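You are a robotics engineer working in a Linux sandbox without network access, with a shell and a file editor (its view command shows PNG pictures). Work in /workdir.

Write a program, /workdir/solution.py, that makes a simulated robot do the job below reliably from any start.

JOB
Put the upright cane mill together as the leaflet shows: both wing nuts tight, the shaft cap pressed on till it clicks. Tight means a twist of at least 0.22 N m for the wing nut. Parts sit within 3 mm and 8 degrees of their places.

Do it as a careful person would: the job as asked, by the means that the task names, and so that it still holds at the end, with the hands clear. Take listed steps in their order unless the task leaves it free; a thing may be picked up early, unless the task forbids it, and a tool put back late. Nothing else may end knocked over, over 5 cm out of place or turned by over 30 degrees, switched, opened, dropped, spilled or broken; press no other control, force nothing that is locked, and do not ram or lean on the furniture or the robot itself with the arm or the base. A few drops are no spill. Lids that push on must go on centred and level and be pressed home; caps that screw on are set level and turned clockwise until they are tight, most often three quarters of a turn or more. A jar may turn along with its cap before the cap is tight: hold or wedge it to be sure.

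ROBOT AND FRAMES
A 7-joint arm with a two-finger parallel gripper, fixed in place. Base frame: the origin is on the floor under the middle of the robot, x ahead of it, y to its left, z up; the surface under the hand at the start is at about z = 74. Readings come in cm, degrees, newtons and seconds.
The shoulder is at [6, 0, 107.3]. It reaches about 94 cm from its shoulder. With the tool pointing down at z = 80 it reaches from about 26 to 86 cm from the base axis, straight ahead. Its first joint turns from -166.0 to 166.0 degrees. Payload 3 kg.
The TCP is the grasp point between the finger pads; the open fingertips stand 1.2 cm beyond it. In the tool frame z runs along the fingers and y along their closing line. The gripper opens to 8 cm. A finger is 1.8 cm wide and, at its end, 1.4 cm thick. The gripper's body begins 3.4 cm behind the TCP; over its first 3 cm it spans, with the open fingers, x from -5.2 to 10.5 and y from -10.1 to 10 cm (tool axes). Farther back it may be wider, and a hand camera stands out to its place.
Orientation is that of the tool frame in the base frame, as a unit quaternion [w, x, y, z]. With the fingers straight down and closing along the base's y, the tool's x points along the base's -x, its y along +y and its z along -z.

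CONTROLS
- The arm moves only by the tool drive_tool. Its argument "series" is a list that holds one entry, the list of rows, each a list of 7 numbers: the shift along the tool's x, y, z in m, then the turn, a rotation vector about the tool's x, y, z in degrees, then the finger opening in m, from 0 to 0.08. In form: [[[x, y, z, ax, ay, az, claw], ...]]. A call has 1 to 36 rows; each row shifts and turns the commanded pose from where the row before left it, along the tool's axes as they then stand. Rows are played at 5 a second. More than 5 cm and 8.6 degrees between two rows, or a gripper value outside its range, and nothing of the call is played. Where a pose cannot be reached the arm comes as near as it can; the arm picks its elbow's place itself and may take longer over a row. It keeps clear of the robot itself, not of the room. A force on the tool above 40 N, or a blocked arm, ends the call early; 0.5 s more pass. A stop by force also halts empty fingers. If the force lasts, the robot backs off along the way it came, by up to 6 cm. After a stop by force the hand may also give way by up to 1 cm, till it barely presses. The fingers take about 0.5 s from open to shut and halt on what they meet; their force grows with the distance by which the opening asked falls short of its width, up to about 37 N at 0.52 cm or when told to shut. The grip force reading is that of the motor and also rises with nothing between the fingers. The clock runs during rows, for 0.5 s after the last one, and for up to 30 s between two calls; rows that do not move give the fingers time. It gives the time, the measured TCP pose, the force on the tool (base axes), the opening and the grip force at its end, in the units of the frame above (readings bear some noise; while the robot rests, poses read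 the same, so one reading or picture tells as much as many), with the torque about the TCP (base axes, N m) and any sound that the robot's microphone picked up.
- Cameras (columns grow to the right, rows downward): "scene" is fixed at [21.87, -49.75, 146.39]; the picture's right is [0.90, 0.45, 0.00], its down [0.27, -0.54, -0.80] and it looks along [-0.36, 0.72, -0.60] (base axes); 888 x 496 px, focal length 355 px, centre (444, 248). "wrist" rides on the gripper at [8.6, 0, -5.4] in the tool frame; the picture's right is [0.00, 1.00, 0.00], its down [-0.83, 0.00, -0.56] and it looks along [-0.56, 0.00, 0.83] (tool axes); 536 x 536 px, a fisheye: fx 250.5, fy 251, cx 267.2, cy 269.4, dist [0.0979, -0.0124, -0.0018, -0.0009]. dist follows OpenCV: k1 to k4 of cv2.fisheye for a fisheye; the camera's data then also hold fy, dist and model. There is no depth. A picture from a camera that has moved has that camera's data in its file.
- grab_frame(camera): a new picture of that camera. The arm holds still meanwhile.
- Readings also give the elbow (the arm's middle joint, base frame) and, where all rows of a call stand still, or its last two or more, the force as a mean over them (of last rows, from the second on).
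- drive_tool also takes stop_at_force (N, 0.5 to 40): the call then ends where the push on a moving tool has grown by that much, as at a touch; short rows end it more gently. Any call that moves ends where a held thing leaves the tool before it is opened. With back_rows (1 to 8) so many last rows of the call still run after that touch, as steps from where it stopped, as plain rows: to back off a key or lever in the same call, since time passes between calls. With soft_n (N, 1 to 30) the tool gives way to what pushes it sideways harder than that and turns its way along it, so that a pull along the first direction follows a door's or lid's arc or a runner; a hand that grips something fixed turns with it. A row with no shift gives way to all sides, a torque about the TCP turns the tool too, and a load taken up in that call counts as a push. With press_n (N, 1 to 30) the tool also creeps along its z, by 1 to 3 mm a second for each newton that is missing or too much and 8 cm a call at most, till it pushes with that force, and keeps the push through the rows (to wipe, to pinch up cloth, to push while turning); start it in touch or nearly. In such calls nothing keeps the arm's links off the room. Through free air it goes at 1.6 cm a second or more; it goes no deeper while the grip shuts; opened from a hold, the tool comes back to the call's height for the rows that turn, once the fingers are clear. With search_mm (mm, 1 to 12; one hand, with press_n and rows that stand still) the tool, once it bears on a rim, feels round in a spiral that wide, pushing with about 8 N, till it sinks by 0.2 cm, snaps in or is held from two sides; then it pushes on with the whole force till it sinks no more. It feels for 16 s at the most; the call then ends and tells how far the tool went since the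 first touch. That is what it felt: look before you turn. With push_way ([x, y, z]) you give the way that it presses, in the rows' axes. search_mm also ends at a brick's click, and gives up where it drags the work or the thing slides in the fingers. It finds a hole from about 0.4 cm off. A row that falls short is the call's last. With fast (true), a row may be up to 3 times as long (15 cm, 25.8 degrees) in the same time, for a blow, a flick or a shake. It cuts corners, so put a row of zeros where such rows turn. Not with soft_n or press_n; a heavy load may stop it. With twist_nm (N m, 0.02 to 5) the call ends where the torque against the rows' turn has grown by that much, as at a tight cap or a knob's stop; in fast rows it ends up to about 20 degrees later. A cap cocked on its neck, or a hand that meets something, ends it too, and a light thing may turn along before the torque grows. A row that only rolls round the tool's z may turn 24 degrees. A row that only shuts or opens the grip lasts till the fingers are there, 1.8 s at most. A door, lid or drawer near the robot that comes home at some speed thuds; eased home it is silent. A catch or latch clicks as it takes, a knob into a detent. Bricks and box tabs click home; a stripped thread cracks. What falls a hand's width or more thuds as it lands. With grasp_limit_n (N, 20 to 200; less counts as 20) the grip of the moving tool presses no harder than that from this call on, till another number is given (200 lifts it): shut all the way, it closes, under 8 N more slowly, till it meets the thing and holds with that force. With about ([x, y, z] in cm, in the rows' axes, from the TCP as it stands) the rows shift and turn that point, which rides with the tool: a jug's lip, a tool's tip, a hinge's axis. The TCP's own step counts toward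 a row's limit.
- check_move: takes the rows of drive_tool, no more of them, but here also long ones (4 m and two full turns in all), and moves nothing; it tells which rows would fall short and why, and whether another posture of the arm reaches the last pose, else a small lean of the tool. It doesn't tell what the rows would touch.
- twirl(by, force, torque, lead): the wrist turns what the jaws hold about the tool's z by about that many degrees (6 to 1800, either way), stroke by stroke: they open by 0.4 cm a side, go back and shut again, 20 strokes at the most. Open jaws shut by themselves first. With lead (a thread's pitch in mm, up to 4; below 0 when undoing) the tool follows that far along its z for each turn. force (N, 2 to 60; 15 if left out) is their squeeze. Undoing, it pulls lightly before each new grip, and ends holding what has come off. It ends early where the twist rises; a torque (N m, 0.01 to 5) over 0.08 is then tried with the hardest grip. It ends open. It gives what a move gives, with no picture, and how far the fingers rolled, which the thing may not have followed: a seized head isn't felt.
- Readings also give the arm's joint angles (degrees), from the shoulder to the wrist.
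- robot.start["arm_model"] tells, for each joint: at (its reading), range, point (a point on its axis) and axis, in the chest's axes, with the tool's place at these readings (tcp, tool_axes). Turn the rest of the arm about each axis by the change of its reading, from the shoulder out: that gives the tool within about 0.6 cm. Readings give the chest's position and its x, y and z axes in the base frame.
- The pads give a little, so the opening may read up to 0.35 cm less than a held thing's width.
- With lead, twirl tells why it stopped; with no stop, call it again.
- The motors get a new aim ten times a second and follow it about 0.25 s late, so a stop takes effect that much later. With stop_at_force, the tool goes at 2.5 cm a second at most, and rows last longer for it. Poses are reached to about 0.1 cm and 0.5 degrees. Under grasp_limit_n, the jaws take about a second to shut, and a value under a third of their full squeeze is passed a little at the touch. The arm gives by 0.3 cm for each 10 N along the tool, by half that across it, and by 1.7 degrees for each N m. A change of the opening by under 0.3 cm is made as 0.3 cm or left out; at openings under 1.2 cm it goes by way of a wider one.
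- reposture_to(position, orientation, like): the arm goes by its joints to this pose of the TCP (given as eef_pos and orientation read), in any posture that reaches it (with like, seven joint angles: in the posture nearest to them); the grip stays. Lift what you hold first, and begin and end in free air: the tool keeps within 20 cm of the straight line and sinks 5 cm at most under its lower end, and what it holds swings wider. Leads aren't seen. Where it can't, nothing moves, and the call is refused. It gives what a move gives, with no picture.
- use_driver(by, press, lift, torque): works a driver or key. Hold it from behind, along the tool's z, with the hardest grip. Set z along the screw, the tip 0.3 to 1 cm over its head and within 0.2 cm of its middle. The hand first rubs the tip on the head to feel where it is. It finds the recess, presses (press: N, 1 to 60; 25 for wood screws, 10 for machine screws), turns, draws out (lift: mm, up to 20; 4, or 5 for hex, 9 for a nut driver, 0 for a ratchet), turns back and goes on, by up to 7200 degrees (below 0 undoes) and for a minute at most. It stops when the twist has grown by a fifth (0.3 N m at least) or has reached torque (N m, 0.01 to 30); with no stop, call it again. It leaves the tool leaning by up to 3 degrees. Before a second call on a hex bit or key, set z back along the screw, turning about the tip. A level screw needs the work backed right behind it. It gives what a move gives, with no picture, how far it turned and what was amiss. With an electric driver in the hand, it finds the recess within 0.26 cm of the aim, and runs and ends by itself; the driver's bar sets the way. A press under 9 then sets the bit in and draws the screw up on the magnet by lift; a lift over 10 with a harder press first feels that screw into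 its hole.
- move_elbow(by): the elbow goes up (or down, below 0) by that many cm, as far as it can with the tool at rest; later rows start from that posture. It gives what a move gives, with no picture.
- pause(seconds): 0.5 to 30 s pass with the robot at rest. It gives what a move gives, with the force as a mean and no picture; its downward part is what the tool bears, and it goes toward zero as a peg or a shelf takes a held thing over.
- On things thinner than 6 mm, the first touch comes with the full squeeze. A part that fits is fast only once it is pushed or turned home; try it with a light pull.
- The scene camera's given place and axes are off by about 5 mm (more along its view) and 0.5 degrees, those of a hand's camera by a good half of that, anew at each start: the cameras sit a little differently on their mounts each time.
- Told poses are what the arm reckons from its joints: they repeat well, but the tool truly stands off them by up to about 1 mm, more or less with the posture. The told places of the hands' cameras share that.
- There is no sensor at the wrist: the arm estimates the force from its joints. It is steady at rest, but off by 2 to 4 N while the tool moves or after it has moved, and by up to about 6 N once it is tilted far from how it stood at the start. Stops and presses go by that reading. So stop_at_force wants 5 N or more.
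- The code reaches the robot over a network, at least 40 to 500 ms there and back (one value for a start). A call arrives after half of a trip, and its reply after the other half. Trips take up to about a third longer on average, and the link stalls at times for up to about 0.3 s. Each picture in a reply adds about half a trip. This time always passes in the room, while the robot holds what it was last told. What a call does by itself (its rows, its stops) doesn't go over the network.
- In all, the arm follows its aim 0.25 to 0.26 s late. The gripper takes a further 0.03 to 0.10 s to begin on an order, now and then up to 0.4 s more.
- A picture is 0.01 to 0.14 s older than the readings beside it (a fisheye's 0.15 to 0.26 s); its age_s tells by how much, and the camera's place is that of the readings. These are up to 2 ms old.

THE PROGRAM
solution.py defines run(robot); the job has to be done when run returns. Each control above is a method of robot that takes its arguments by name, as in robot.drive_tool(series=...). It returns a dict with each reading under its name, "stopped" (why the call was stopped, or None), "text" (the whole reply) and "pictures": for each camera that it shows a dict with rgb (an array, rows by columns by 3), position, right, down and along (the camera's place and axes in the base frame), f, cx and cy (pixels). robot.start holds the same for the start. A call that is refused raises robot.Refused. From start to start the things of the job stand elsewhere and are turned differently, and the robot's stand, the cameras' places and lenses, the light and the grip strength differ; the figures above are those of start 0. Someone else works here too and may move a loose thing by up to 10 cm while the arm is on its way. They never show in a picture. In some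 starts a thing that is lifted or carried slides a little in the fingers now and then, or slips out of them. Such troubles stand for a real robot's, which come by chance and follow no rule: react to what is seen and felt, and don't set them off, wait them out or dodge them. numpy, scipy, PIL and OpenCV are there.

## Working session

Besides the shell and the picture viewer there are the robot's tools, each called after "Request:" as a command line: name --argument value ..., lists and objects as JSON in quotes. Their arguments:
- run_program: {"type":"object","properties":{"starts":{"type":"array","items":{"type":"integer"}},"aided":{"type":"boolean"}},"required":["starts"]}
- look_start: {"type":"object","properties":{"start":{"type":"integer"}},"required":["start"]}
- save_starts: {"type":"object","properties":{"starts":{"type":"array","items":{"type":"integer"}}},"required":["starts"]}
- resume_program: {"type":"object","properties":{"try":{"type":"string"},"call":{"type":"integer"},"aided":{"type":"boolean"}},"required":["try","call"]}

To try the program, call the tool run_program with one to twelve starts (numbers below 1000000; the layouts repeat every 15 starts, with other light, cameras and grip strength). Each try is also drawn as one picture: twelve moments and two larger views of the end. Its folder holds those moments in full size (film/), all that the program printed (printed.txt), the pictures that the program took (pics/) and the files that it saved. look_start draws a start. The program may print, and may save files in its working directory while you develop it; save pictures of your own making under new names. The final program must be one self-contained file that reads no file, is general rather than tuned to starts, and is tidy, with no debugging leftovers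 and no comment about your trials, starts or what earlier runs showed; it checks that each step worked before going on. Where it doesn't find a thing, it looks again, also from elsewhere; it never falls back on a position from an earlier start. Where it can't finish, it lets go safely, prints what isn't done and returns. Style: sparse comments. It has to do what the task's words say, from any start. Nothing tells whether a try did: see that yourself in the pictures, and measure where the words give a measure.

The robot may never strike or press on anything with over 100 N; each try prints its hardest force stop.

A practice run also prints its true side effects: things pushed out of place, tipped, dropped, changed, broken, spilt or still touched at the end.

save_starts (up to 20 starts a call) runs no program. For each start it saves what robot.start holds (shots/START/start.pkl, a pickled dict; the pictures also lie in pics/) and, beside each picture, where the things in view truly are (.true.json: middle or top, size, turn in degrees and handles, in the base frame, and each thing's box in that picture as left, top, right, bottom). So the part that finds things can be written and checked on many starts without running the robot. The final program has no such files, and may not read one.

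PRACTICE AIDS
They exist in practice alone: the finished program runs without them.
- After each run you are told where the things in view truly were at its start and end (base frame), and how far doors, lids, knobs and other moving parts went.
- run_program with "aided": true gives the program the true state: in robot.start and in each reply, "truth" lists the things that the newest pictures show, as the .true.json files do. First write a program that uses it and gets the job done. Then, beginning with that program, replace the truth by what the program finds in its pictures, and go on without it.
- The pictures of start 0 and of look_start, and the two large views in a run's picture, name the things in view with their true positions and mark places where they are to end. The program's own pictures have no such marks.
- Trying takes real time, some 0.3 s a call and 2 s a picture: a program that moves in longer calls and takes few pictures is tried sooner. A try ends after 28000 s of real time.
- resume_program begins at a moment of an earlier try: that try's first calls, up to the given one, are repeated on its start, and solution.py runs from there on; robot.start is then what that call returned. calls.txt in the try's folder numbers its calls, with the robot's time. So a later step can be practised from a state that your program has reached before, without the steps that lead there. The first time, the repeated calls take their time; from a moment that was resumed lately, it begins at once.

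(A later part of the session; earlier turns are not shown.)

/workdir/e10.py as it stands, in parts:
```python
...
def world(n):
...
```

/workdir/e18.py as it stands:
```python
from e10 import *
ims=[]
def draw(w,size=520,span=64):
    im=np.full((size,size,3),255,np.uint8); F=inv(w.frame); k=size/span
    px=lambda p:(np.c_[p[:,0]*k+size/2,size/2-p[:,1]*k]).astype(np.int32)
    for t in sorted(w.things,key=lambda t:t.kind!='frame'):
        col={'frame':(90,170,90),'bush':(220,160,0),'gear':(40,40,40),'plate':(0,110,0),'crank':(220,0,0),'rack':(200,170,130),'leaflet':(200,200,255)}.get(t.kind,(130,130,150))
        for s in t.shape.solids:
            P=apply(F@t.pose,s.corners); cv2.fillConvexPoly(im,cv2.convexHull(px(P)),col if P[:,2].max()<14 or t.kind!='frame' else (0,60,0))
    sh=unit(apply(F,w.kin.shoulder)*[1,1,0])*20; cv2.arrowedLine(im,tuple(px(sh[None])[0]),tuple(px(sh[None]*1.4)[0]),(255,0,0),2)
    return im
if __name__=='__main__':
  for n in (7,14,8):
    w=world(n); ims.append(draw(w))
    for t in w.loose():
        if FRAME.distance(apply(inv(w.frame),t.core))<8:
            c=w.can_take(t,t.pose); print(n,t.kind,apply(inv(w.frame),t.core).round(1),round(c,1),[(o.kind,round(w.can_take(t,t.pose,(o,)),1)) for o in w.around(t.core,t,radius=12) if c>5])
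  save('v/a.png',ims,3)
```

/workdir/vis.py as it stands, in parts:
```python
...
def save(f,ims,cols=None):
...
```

```bash
cd /workdir; for s in 45 47 49 52 53 55 58 59; do echo "== $s"; grep -v travel runs/030_start$s/log.txt | grep -A10 "fetch nut" | grep "grip\|close (\|plan cost" | cut -c1-110; done; cat > e18b.py <<'EOF'
from e18 import *
save('v/a.png',[draw(world(n),520,50) for n in (0,4,14)],3)
EOF
rm -f v/a.png; python3 e18b.py
```

```text
== 45
 172   plan cost 6.0 tilt 15>15 [54. 72.  2. 49. 14. 65. 63.]
 179   grip 3.38 for 3.54 off [-0.02  0.01  0.02]
 213   close (array([54.5, 35.4, 74.8]), 97, '1.54 0.62')
== 47
 337   plan cost 4.1 tilt 0>0 [-51.  63.  -0.  68.  -0.  50.  -5.]
 346   grip 4.26 for 4.30 off [-0.05  0.02 -0.05]
== 49
 172   plan cost 5.1 tilt 0>0 [ 54.  27.   0. 140.  -0.  13.  -6.]
 180   grip 0.0 for 3.33 off [ 0.01  0.04 -0.02]
 213   close (array([38.2, 40.5, 74.7]), 117, '1.06 0.24')
 247   plan cost 9.0 tilt 10>10 [ 69.  21. -10. 153. -36.  11. -45.]
 254   grip 4.6 for 4.64 off [-0.01  0.01 -0.03]
== 52
 248   plan cost 3.3 tilt 15>15 [  -6.   40.    1.  108.    8.   45. -161.]
 255   grip 1.62 for 2.06 off [-0.02 -0.01  0.01]
 287   close (array([ 46.9, -29.8,  74.8]), 97, '1.34 0.42')
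== 53
 299   close (array([68.7, 10. , 74.7]), 117, '1.33 0.46')
 307   plan cost 3.9 tilt 15>15 [ 9. 49.  0. 90.  3. 55.  7.]
 317   grip 1.16 for 1.93 off [ 0.02 -0.08  0.49]
== 55
== 58
 185   plan cost 2.8 tilt 0>0 [ -4.  36.   0. 121.  -0.  23. -94.]
 197   grip 1.78 for 1.92 off [0.01 0.05 0.04]
 231   close (array([ 63.3, -26.4,  74.7]), 117, '1.41 0.41')
== 59
 202   plan cost 3.8 tilt 15>15 [51. 66.  1. 59.  9. 67. 32.]
 210   grip 1.15 for 2.19 off [-0.06 -0.07  0.38]
 240   close (array([69.5,  1.2, 74.8]), 97, '1.30 0.39')
```

View /workdir/v/a.png

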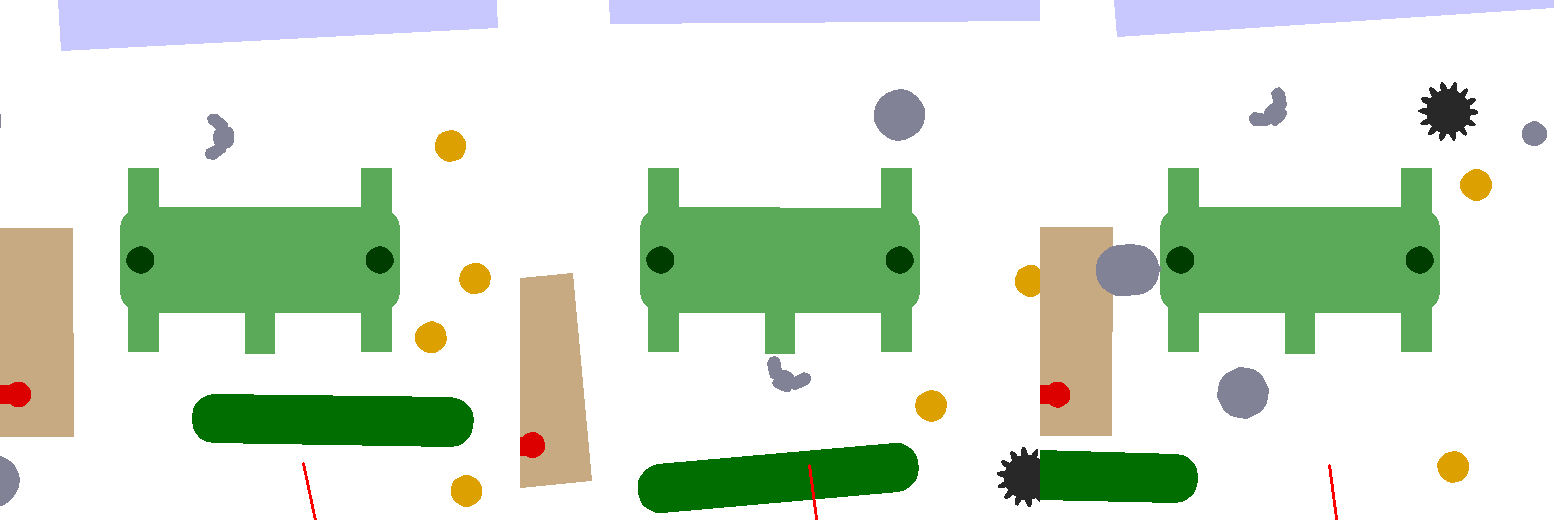

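```bash
cd /workdir; ls; wc -l src/*.py; cat mk.sh build.sh; cat t_dev.py
```

```text
both.sh
build.sh
cmp.py
core.py
dev.py
e1.py
e10.py
e11.py
e12.py
e13.py
e14.py
e15.py
e16.py
e17.py
e18.py
e18b.py
e19.py
e2.py
e20.py
e21.py
e22.py
e23.py
e24.py
e3.py
e4.py
e5.py
e6.py
e7.py
e8.py
e9.py
ed.py
lib0.py
mk.sh
mount0.pkl
pics
replay.py
res.py
runs
rv.py
shots
solution.py
src
start0
sv.py
t1.py
t10.py
t2.py
t3.py
t4.py
t5.py
t6.py
t7.py
t8.py
t9.py
t_base.py
t_dev.py
t_nut.py
t_skill.py
tab.py
v
vis.py
   252 src/a_geom.py
   185 src/b_shapes.py
   246 src/c_vision.py
   302 src/d_find.py
   180 src/e_arm.py
   148 src/f_plan.py
   118 src/g_grasps.py
   230 src/h_world.py
   224 src/j_look.py
   464 src/k_job.py
  2349 total
#!/bin/bash
cd /workdir; cat src/[a-y]_*.py > core.py; cat core.py t_dev.py "$@" > solution.py; python3 -c "import ast;ast.parse(open('solution.py').read())"
#!/bin/bash
cd /workdir; cat src/[a-y]_*.py > core.py
if [ -n "$1" ]; then cat core.py $1 > solution.py; else cat core.py src/z_run.py > solution.py; fi


# ---- dev harness
import pickle, time, traceback
np.set_printoptions(precision=2, suppress=True, linewidth=200)
LOG = open('log.txt', 'w')
class DevArm(Arm):
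    n = 0; t = 0; calls = 0
    def read(s, reply):
        Arm.read(s, reply); s.t = reply['t']; s.calls += 1
        if 'heard' in s.text or s.stopped and 'changed by as much' not in s.stopped and 'torque grew' not in s.stopped:
            print('%4.0f    ! %s %s' % (s.t, s.stopped or '', [l for l in s.text.split('\n') if 'heard' in l]), s.tool[:3, 3], s.force, s.opening, file=LOG, flush=True)
    def look(s):
        picture = s.robot.grab_frame(camera='wrist')['pictures']['wrist']; s.calls += 1
        s.mounts.append(inv(s.tool) @ camera_pose(picture))
        d = dict(picture); d['grip'] = s.opening; d['mount'] = s.mount; d['told_mount'] = s.told_mount; s.n += 1
        w = s.job.world
        d['things'] = [(t.kind, t.pose, t.score, t.seated) for t in w.things]; d['joints'] = s.joints; d['call'] = s.calls - 1
        d['held'] = s.job.held and (w.things.index(s.job.held), s.job.grip)
        pickle.dump(d, open('v%03d.pkl' % s.n, 'wb'))
        v = View(picture, s, s.opening); v.n = s.n
        return v
def dump(job, name):
    w = job.world
    pickle.dump(dict(things=[(t.kind, t.pose, t.score, t.seated) for t in w.things], cells=w.cells.astype(np.float32), on_table=w.on_table,
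                     mount=job.arm.mount, told_mount=job.arm.told_mount, tone=job.arm.tone, bearing=job.bearing, kin=job.kin.__dict__), open(name + '.pkl', 'wb'))
class DevJob(Job):
    troubles = 0
    def note(s, text):
        s.troubles += text.startswith('TROUBLE')
        print('%4.0f %s' % (s.arm.t, text), file=LOG, flush=True)
    def take_stock(s):
        Job.take_stock(s); dump(s, 'world')
        for t in s.world.things: s.note('%s %s %.0f %.0f %.2f' % (t.kind, t.core, yaw_of(t.pose), tilt_of(t.pose), t.score))
STATE = None
def restore(robot):
    import base64, zlib
    S = pickle.loads(zlib.decompress(base64.b64decode(STATE)))
    arm = DevArm.__new__(DevArm); arm.robot = robot; arm.kin = Kinematics.__new__(Kinematics); arm.kin.__dict__.update(S['kin'])
    arm.heard = ''; arm.read(robot.start); arm.claw = 0 if S['held'] else arm.opening; arm.mounts = []; arm.mount, arm.told_mount = S['mount'], S['told_mount']
    job = arm.job = DevJob(robot, arm); w = job.world; arm.tone, job.bearing = S['tone'], S['bearing']
    grid = np.mgrid[18:98:CELL, -75:75:CELL, 0:1].transpose(1, 2, 3, 0)[:, :, 0]
    w.cells = apply(shift(*arm.kin.shoulder[:2], TABLE) @ rz(job.bearing), grid); w.on_table = S['on_table']
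    for k, T, sc, seated in S['things']:
        t = Thing(k, T, sc); t.seated = seated; w.things.append(t)
    if S['last'] is not None: w.things[S['last']].seated = True
    if S['held']: job.held, job.grip, job.width = w.things[S['held'][0]], S['held'][1], arm.opening
    dump(job, 'world')
    return arm, job
def body(job):
    job.assemble()
def run(robot):
    t0 = time.process_time(); end = 'ok'; cv2.setNumThreads(1)
    if STATE: arm, job = restore(robot)
    else: arm = DevArm(robot, robot.start); job = arm.job = DevJob(robot, arm)
    try:
        if not STATE: job.take_stock()
        body(job)
    except Exception as e:
        end = repr(e); job.note(traceback.format_exc()[-700:])
    print(end, '| seated', sum(t.seated for t in job.world.things), 'troubles', job.troubles, 'pics', arm.n, 'cpu %.0f' % (time.process_time() - t0), 'MB', __import__('resource').getrusage(0).ru_maxrss // 1024)
```

```bash
cd /workdir; cat src/k_job.py
```

```text
# ---------------------------------------------------------------- moving the parts

class Handler(Surveyor):
    """Takes parts up and puts them down."""

    def approach(self, thing, planner):
        """Hovers over a thing until the pictures agree with the plan for it, and gives that plan."""
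        arm, views, trusted = self.arm, [], set()
        for _ in range(7):
            move = planner()
            if move is None:
                raise Trouble(f'there is no way to get at the {thing.kind}')
            self.aimed, opening = thing.pose @ move.grasp.tool, move.grasp.opening or 6.0
            hover, joints = self.hover(self.aimed, move.from_joints, opening)
            if views and gap(arm.tool, hover) < 1.0 and angle_between(arm.tool, hover) < 8:
                return move, views
            self.travel(hover, joints, opening)
            views = views[-1:] + [arm.look()]
            missing = self.keep_track(thing, views, trusted)
            if missing:
                before, views = missing.core, []
                self.find_again(missing, before)
                if np.linalg.norm(missing.core - before) < 0.5:
                    trusted.add(missing)
        raise Trouble(f'the {thing.kind} does not hold still in the pictures')

    def hover(self, T, joints, opening):
        """The lowest pose over T that leaves some room."""
        obstacles = self.world.obstacles().near(T)
        rungs = ladder(self.kin, T, joints, T[2, 3] + 19)
        return next((rung for rung in rungs[1:] if min(obstacles.room(rung[0], opening)) > 0.9), rungs[-1])

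    def keep_track(self, thing, views, trusted):
        """Fits a thing anew. Gives it or a neighbour if that is not where it was."""
        world, before = self.world, thing.pose
        share = refit(thing, views, world.blockers(thing.core, thing))
        colour = self.colour_at(thing, views[-1]) or 0.0
        self.note(f'  seen {thing.kind} moved {(thing.pose - before)[:3, 3]} turn {rotvec(thing.pose @ inv(before))} share {share:.2f} colour {colour:.2f}')
        if share + colour < 0.75:
            thing.pose = before
            if thing not in trusted:
                return thing
        return next((other for other in world.around(thing.core, thing, *trusted)
                     if other in world.loose() and self.seems_gone(other, views[-1])), None)

    def reach(self, thing, planner):
        """Brings the open fingers round a thing in the way that the planner likes best, and gives that plan."""
        arm, world = self.arm, self.world
        move, views = self.approach(thing, planner)
        self.note(f'  plan cost {move.cost:.1f} tilt {180 - tilt_of(thing.pose @ move.grasp.tool):.0f}>{180 - tilt_of(move.goal @ move.grasp.tool):.0f} {move.from_joints.round()}')
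        hover, grasp = arm.tool, move.grasp
        T = thing.pose @ grasp.tool
        arm.line(raised(T, max(hover[2, 3] - T[2, 3] - 0.5, 1.2)), 2, claw=grasp.opening)
        self.gently(raised(T, 1.2), rest=1)
        view = arm.look()
        turning = 0.3 if LOOKS[thing.kind].period and thing.kind not in ROLLERS else 0
        lean = 0 if thing.level else 0.2
        seen, share = fit(thing.shape, thing.pose, views + [view], (0.5, 0.5, lean, lean, lean, turning), (4, 3, 2, 1.5),
                          world.blockers(thing.core, thing), pivot=LOOKS[thing.kind].core)
        self.note(f'  close {(seen - thing.pose)[:3, 3]} {rotvec(seen @ inv(thing.pose))} {share:.2f} view {getattr(view, "n", 0)}')
        if self.seems_gone(thing, view):
            raise Trouble(f'the {thing.kind} is no longer there')
        thing.pose = seen
        arm.settle(raised(seen @ grasp.tool, 1.2), 0.05)
        self.gently(seen @ grasp.tool)
        return move

    def pick(self, thing, planner, height=2.5):
        arm, move = self.arm, self.reach(thing, planner)
        grasp = move.grasp
        arm.grip(0)
        off = inv(arm.tool) @ thing.pose @ grasp.tool
        self.note(f'  grip {arm.opening} for {grasp.width:.2f} off {off[:3, 3]}')
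        if not max(grasp.width - (1.1 if grasp.rough else 0.45), 0.5) <= arm.opening <= grasp.width + 0.45:
            arm.grip(grasp.opening)
            raise Trouble(f'the fingers missed the {thing.kind}')
        self.grip = shift(0, -off[1, 3], 0) @ inv(arm.tool) @ thing.pose
        self.held, self.width = thing, arm.opening
        thing.seated = False
        self.lift(height)
        return move

    def lift(self, height):
        arm, T = self.arm, raised(self.arm.tool, height)
        for _ in range(3):
            free = arm.line(T, 1.5, stop_at_force=25)
            self.check_hold()
            if free:
                return
            if arm.force[2] < -25:
                break
        self.release()
        raise Trouble('the part is stuck')

    def drag(self, thing, planner):
        """Slides a thing along the table under the shut fingertips."""
        arm, (move, _) = self.arm, self.approach(thing, planner)
        T, way = thing.pose @ move.grasp.tool, (move.goal - thing.pose)[:3, 3]
        arm.line(raised(T, arm.tool[2, 3] - T[2, 3]), 2, claw=0, rest=3)
        self.gently(raised(T, 0.8))
        arm.settle(raised(T, 0.8), 0.05)
        pressing = dict(press_n=20 if thing.kind == 'plate' else 9, push_way=self.downward())
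        self.descend(raised(T, -0.2), 6, stride=0.4)
        arm.play([arm.tool] * 5, **pressing)
        self.note(f'  pressed {(arm.tool - T)[:3, 3]} F {arm.force} way {way} tilt {180 - tilt_of(T):.0f}')
        count = int(np.linalg.norm(way) / 0.4)
        arm.play([shift(way * (k + 1) / count) @ arm.tool for k in range(count)], **pressing)
        self.note(f'  dragged {(arm.tool - T)[:3, 3]} F {arm.force} {arm.stopped}')
        self.rise(4)
        before = thing.core
        self.find_again(thing, before + way / 2)
        if np.linalg.norm(thing.core - before) < 0.5 * np.linalg.norm(way):
            raise Trouble(f'the {thing.kind} did not come along')

    def downward(self):
        return [float(x) for x in -self.arm.tool[2, :3]]

    def descend(self, T, force, **options):
        """Goes down to a pose; a stop by force counts as a touch only if it comes again at once."""
        for _ in range(4):
            before = self.arm.tool
            if self.arm.line(T, stop_at_force=force, **options) or before[2, 3] - self.arm.tool[2, 3] < 0.12:
                break
            self.check_hold()

    def gently(self, T, **options):
        self.descend(T, 9, stride=1.5, **options)
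        if self.arm.tool[2, 3] - T[2, 3] > 0.3:
            raise Trouble('the hand met something on its way down')

    def rise(self, height):
        arm = self.arm
        arm.follow([T for T, _ in ladder(self.kin, arm.tool, arm.joints, arm.tool[2, 3] + height + 2.9)], stride=2.0)

    def check_hold(self):
        if self.held:
            self.held.pose = self.arm.tool @ self.grip
            if self.arm.opening < 0.5 * self.width:
                raise Trouble(f'the {self.held.kind} slipped out')

    def weigh_up(self, view):
        """Measures how the held thing sits in the fingers; tells whether it has slid."""
        thing, tool = self.held, view.tool
        blockers = self.world.blockers(tool[:3, 3], thing)
        options = dict(blockers=blockers, axes=tool, pivot=inv(self.grip)[:3, 3])
        freedom = (0.4, 0.1, 0.2, 0.05, 0.5, 0.3 if LOOKS[thing.kind].period else 0.02)
        T, share = fit(thing.shape, tool @ self.grip, [view], freedom, **options)
        slid = align(thing.shape, tool @ self.grip, [view], (0.35, 0.03, 0.35, 1, 10, 2), **options)
        slid, other = fit(thing.shape, slid, [view], freedom, (3, 2, 1.5), **options)
        grip = inv(tool) @ (slid if other > share + 0.06 else T)
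        change = grip @ inv(self.grip)
        self.note(f'  in hand {change[:3, 3]} {rotvec(change)} {share:.2f}/{other:.2f} w {self.arm.opening} view {getattr(view, "n", 0)}')
        self.grip = grip
        return np.linalg.norm(change[:3, 3]) > 0.3 or np.linalg.norm(rotvec(change)) > 4

    def carry(self, move, height):
        """Brings the held thing to that height over a goal; gives the plan as it then stands and a picture."""
        arm, thing = self.arm, self.held
        for _ in range(4):
            T = raised(move.goal, height) @ inv(self.grip)
            if gap(arm.tool, T) < 3 and angle_between(arm.tool, T) < 15:
                arm.line(T, 1.5, rest=1)
            else:
                self.travel(T, move.to_joints)
            self.check_hold()
            view = arm.look()
            if not self.weigh_up(view):
                return move, view
            self.check_hold()
            grasp = move.grasp._replace(tool=inv(self.grip))
            goals = [(T, cost + angle_between(T, move.goal) / 20) for T, cost in move.goals]
            move = self.world.plan(thing, goals, [grasp], held=True)
            if move is None:
                break
        raise Trouble(f'the {thing.kind} has slid too far in the fingers')

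    def lower(self, goal, force=8, extra=0.1):
        """Lowers the held thing to a pose or till it meets something, and tells how high over the pose it is."""
        self.descend(raised(goal, -extra) @ inv(self.grip), force, stride=0.6)
        self.check_hold()
        self.note(f'  lowered {(self.held.pose - goal)[:3, 3]} F {self.arm.force} {(self.arm.stopped or "")[:60]}')
        return self.held.pose[2, 3] - goal[2, 3]

    def release(self):
        arm, thing = self.arm, self.held
        arm.grip(min(8.0, self.width + RELEASE + 0.1))
        self.held = None
        self.rise(max(apply(thing.pose, thing.shape.corners)[:, 2].max() + 2 - arm.tool[2, 3], 3))

    def put_down(self, move):
        thing = self.held
        if thing.kind in ROLLERS + ('crank',) and not move.grasp.rough:
            move, _ = self.carry(move, 2.0)
        else:
            self.travel(raised(move.goal, 2.0) @ inv(self.grip), move.to_joints)
        self.lower(move.goal, 7, 0.1)
        thing.pose = shift(*(thing.pose - move.goal)[:2, 3], 0) @ move.goal
        self.release()
        if move.grasp.rough or thing.kind == 'nut':
            self.find_again(thing, thing.core)

    def fetch(self, thing, planner):
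        self.put_down(self.pick(thing, planner))

    def recover(self):
        """Frees the hand after a step that went wrong."""
        arm, thing = self.arm, self.held
        if thing is None:
            self.rise(6)
        elif arm.opening < 0.5 * self.width:
            self.held, point = None, arm.tool[:3, 3]
            self.note(f'  lost view {getattr(arm.look(), "n", 0)}')
            self.review(point, self.find_again(thing, point))
        else:
            self.check_hold()
            move = self.world.put_away(thing, self.grip, self.width)
            if move is None:
                raise Trouble(f'there is no place to put the {thing.kind} down')
            self.put_down(move)


# ---------------------------------------------------------------- the job

NUT_TIGHT_Z, NUT_GRIP_Z, NUT_LEAD, NUT_TWIST = 16.2, 18.6, 0.125, 0.75


class Job(Handler):
    def aim(self, seat, goal, view):
        """The goal as this picture shows it, going by the part that takes the held one or else by the frame."""
        world = self.world
        bases = [thing for thing in world.things if thing.kind == seat.base and thing.seated]
        for base in sorted(bases, key=lambda thing: gap(thing.pose, goal))[:1] + world.things[:1]:
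            blockers = world.blockers(goal[:3, 3], base, self.held) + [(self.held.shape, view.tool @ self.grip)]
            local = apply(inv(base.pose), goal[:3, 3])
            T, share = fit(base.shape, base.pose, [view], (0.3, 0.3, 0.08, 0, 0, 0.03), (4, 3, 2, 1.5), blockers, pivot=local)
            if share > 0.2:
                spot = apply(T, [np.copysign(seat.x, local[0]) if base.kind in ('frame', 'plate') else 0, 0, 0])
                self.note(f'  aim {base.kind} {(spot - goal[:3, 3])[:2]} dz {T[2, 3] - base.pose[2, 3]:.2f} share {share:.2f}')
                return shift(*(spot - goal[:3, 3])[:2], 0) @ goal
        return goal

    def feel_in(self, force):
        arm = self.arm
        arm.play([arm.tool] * 2, press_n=force, search_mm=4, push_way=self.downward())
        self.note('  felt: ' + ' | '.join(line for line in arm.text.split('\n') if 'search' in line or 'touch' in line)[:300])
        self.check_hold()

    def lift_off(self, seat, goal):
        height = goal[2, 3] + seat.entry + 1.0 - self.held.pose[2, 3]
        if height > 0 and flat_gap(self.held.pose, goal) < 1.5:
            self.lift(height)

    def turn_in_place(self, goal):
        """Turns the held part on its seat to the goal's turn."""
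        start = self.held.pose
        goal = shift((start - goal)[:3, 3]) @ goal
        self.arm.play([raised(T, 0.1) @ inv(self.grip) for T in self.arm.segment(start, goal, 1, 4)])

    def insert(self, move, seat):
        """Puts the held part on its seat. Where a hexagon does not take, it tries other turns."""
        arm, thing = self.arm, self.held
        force, near_enough = 12 if seat.kind in ('crank', 'cap') else 8, 0.7 if seat.kind in ROLLERS else 0.45
        if self.world.sits_in(thing, seat) and angle_between(thing.pose, move.goal) < 35:
            self.turn_in_place(move.goal)
            goal = shift(*(thing.pose - move.goal)[:2, 3], 0) @ move.goal
            if self.lower(goal, force) < near_enough:
                return goal
        for wiggle in (0, 0, 9, -9, 18, -18, 27, -27) if seat.kind in ('gear', 'crank') else (0, 0, 0, 0):
            self.lift_off(seat, move.goal)
            move, view = self.carry(move, seat.entry + 1.5)
            goal = self.aim(seat, move.goal, view) @ rz(wiggle)
            arm.line(raised(goal, seat.entry + 0.3) @ inv(self.grip), 1)
            arm.settle(raised(goal, seat.entry + 0.3) @ inv(self.grip))
            left = self.lower(goal, force)
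            for _ in range(2):
                if left > 0.3:
                    self.note(f'  stuck view {getattr(arm.look(), "n", 0)}')
                    self.feel_in(force)
                    goal = shift(*(thing.pose - goal)[:2, 3], 0) @ goal
                    before, left = left, self.lower(goal, force)
                    if left > before - 0.3:
                        break
            if wiggle and left < 1.45:
                goal = goal @ rz(-wiggle)
                self.turn_in_place(goal)
                left = self.lower(goal, force)
            if left < near_enough:
                return goal
        self.lift_off(seat, move.goal)
        raise Trouble(f'the {seat.kind} does not go in')

    def press_home(self):
        arm = self.arm
        for force in (16, 22, 30):
            if 'snap' not in arm.heard:
                arm.play([arm.tool] * 8, press_n=force, push_way=self.downward())
                self.note(f'  pressed {force} z {(arm.tool @ self.grip)[2, 3] - TABLE:.2f} F {arm.force} {arm.heard}')
        if 'snap' not in arm.heard:
            raise Trouble('the cap has not clicked')

    def confirm(self, thing):
        """Makes sure that a part has stayed on its seat."""
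        views, blockers = [self.arm.look()], self.world.blockers(thing.core, thing)
        freedom = (0.2, 0.2, 0.03, 0, 0, 0.3 if LOOKS[thing.kind].period else 0)
        T, share = fit(thing.shape, thing.pose, views, freedom, (3, 2, 1.5), blockers)
        self.note(f'  confirm {(T - thing.pose)[:3, 3]} {wrap(yaw_of(T) - yaw_of(thing.pose)):.1f} {share:.2f} {self.arm.heard} view {getattr(views[0], "n", 0)}')
        if share < 0.27:
            T, share = fit(thing.shape, thing.pose, self.inspect(thing.core, 2), freedom, (3, 2, 1.5), blockers)
            self.note(f'  confirm again {(T - thing.pose)[:3, 3]} {wrap(yaw_of(T) - yaw_of(thing.pose)):.1f} {share:.2f}')
        thing.seated = share > 0.22
        if thing.seated:
            thing.pose = T
        else:
            self.review(thing.core, self.find_again(thing, thing.core))

    def mount(self, thing, planner, seat):
        turn_known = not thing.lying
        move = self.pick(thing, planner, 0.1 if self.world.sits_in(thing, seat) else 2.5)
        self.arm.heard = ''
        thing.pose = self.insert(move, seat)
        if thing.kind == 'cap':
            self.press_home()
        self.release()
        self.confirm(thing)
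        if not turn_known or thing.kind in ROLLERS and self.width > (1.7 if thing.kind == 'short' else 1.2):
            thing.seated = False

    def tighten(self, nut):
        """Turns a wing nut by its body, half a turn at a time."""
        arm, world = self.arm, self.world
        poses = np.array([shift(*nut.pose[:2, 3], TABLE + NUT_GRIP_Z) @ rz(yaw_of(nut.pose) + turn) @ TOOL_DOWN for turn in (0, 180)])
        joints, _ = self.kin.solve(poses)
        k = np.argmin(np.abs(joints[:, 6] + 90))
        self.travel(raised(poses[k], 4), joints[k], 5.4)
        view, blockers = arm.look(), world.blockers(nut.core, nut)
        nut.pose = align(nut.shape, nut.pose, [view], (0, 0, 0, 0, 0, 10 + 30 * len(nut.failures)), blockers)
        nut.pose, share = fit(nut.shape, nut.pose, [view], (0.2, 0.2, 0, 0, 0, 1), blockers=blockers)
        self.note(f'  nut {(nut.pose - poses[k])[:2, 3]} {wrap(yaw_of(nut.pose) - yaw_of(poses[k]), 180):.1f} {share:.2f} j7 {arm.joints[6]} view {getattr(view, "n", 0)}')
        turn = wrap(yaw_of(nut.pose) - yaw_of(poses[k]), 180)
        T = shift(*(nut.pose - poses[k])[:2, 3], nut.pose[2, 3] - TABLE - last_seat(nut).z) @ poses[k] @ rz(-turn)
        arm.line(raised(T, 2.5))
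        arm.settle(raised(T, 2.5))
        self.gently(T)
        for _ in range(20):
            arm.settle(T)
            arm.grip(0)
            if not 1.2 < arm.opening < 2.6:
                arm.grip(5.4)
                self.rise(4)
                self.confirm(nut)
                raise Trouble('the fingers missed the wing nut')
            start = arm.tool
            if not arm.roll(max(45 - arm.joints[6], 30), twist_nm=0.6):
                for _ in range(10):
                    if arm.torque[2] < NUT_TWIST and arm.joints[6] < 105 and not arm.roll(6):
                        break
            angle, tight = -wrap(yaw_of(arm.tool) - yaw_of(start) + 150) + 150, arm.torque[2] >= NUT_TWIST
            self.note(f'  stroke {angle:.0f} z {nut.pose[2, 3] - TABLE:.2f} w {arm.opening} M {arm.torque} F {arm.force} {(arm.stopped or "")[:70]}')
            sunk = NUT_LEAD * angle / 360
            nut.pose, T = raised(nut.pose, -sunk) @ rz(-angle), raised(T, -sunk) @ rz(angle)
            arm.grip(5.4)
            if tight:
                break
            if arm.joints[6] > 0:
                arm.roll(-180)
                T = T @ rz(-180)
        self.rise(5)
        nut.tight = tight and nut.pose[2, 3] < TABLE + NUT_TIGHT_Z + 0.15
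        if not nut.tight:
            raise Trouble('a wing nut does not come down tight')

    def ways_to_free(self, thing, seat):
        """The (cost, thing, action, planner) that brings a thing to a better place, in a list that may be empty."""
        world = self.world
        fallen = thing.lying and thing.kind in ('bush', 'gear', 'cap')
        planner = world.righter(thing) if fallen else world.fetcher(thing, seat)
        move = planner()
        ways = [(1.5 + move.cost, thing, self.fetch, planner)] if move else []
        if thing.kind not in ROLLERS + ('crank',) and (not move or move.cost > 8):
            planner = world.dragger(thing)
            move = planner()
            ways += [(10 + move.cost, thing, self.drag, planner)] if move else []
        return ways

    def ways_round(self, thing, seat):
        """Ways to get at a thing that is hard to take: to move it, or to move a neighbour."""
        world, ways = self.world, self.ways_to_free(thing, seat)
        if all(way[0] > 9 for way in ways):
            now = world.can_take(thing, thing.pose)
            for other in world.around(thing.core, thing, radius=14):
                then = world.can_take(thing, thing.pose, (other,)) if other in world.loose() else np.inf
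                if then < now - 1 or other in world.loose() and not ways:
                    ways += [(cost + min(then, 20), *way) for cost, *way in self.ways_to_free(other, last_seat(other))]
        return ways

    def next_action(self, seat):
        """The (cost, thing, action, planner) that brings a seat nearest to being filled, or None."""
        world, options = self.world, []
        things = world.loose(seat.kind)
        things = [thing for thing in things if gap(thing.pose, world.seat_goals(seat)[0][0]) < 1] or things
        for thing in things:
            planner = functools.partial(world.to_seat, thing, seat)
            move = planner()
            if move:
                options.append((move.cost - self.near_mill(thing), thing, functools.partial(self.mount, seat=seat), planner))
        for thing in things:
            if min((option[0] for option in options), default=np.inf) > 5:
                options += self.ways_round(thing, seat)
        return min(options, key=lambda option: option[0], default=None)

    def near_mill(self, thing):
        return thing.kind not in ROLLERS and FRAME.distance(apply(inv(self.world.frame), thing.core)) < 12

    def attempt(self, thing, action, *planner):
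        self.note(f'{getattr(action, "func", action).__name__} {thing.kind} from {thing.core.round(1)}')
        self.aimed = thing.pose
        try:
            return action(thing, *planner)
        except Trouble as trouble:
            self.note(f'TROUBLE {trouble} | {self.arm.stopped}')
            thing.failures.append(self.aimed)
        for _ in range(3):
            try:
                return self.recover()
            except Trouble as trouble:
                self.note(f'TROUBLE in recovering: {trouble} | {self.arm.stopped}')
                pass
        raise Trouble('the hand could not be freed')

    def make_room(self):
        """Moves aside the parts that the hand could not get at once the mill stands taller."""
        world = self.world
        for thing in filter(self.near_mill, world.loose()):
            seat = last_seat(thing)
            for _ in range(5):
                cost = world.onward_cost(thing, thing.pose, seat) if thing in world.things else 0
                way = min(self.ways_round(thing, seat), key=lambda way: way[0], default=None) if cost > 5 else None
                if way is None or way[0] > cost:
                    break
                self.attempt(*way[1:])

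    def work_on(self, seat):
        world = self.world
        if world.seated_in(seat):
            return self.attempt(world.seated_in(seat), self.tighten)
        if not world.loose(seat.kind):
            self.find_again(Thing(seat.kind, world.frame), world.frame[:3, 3])
        option = self.next_action(seat)
        if option is None:
            raise Trouble(f'no {seat.kind} can be reached')
        self.attempt(*option[1:])

    def assemble(self):
        tries = collections.Counter()
        while todo := [k for k, seat in enumerate(SEATS) if not self.world.done(seat)]:
            seat = SEATS[todo[0]]
            tries[todo[0]] += 1
            if tries[todo[0]] > 12:
                raise Trouble(f'a {seat.kind} could not be put in')
            if tries[todo[0]] == 1 and seat.kind in ('long', 'gear', 'plate') and seat.x == 0:
                self.make_room()
            self.work_on(seat)
```

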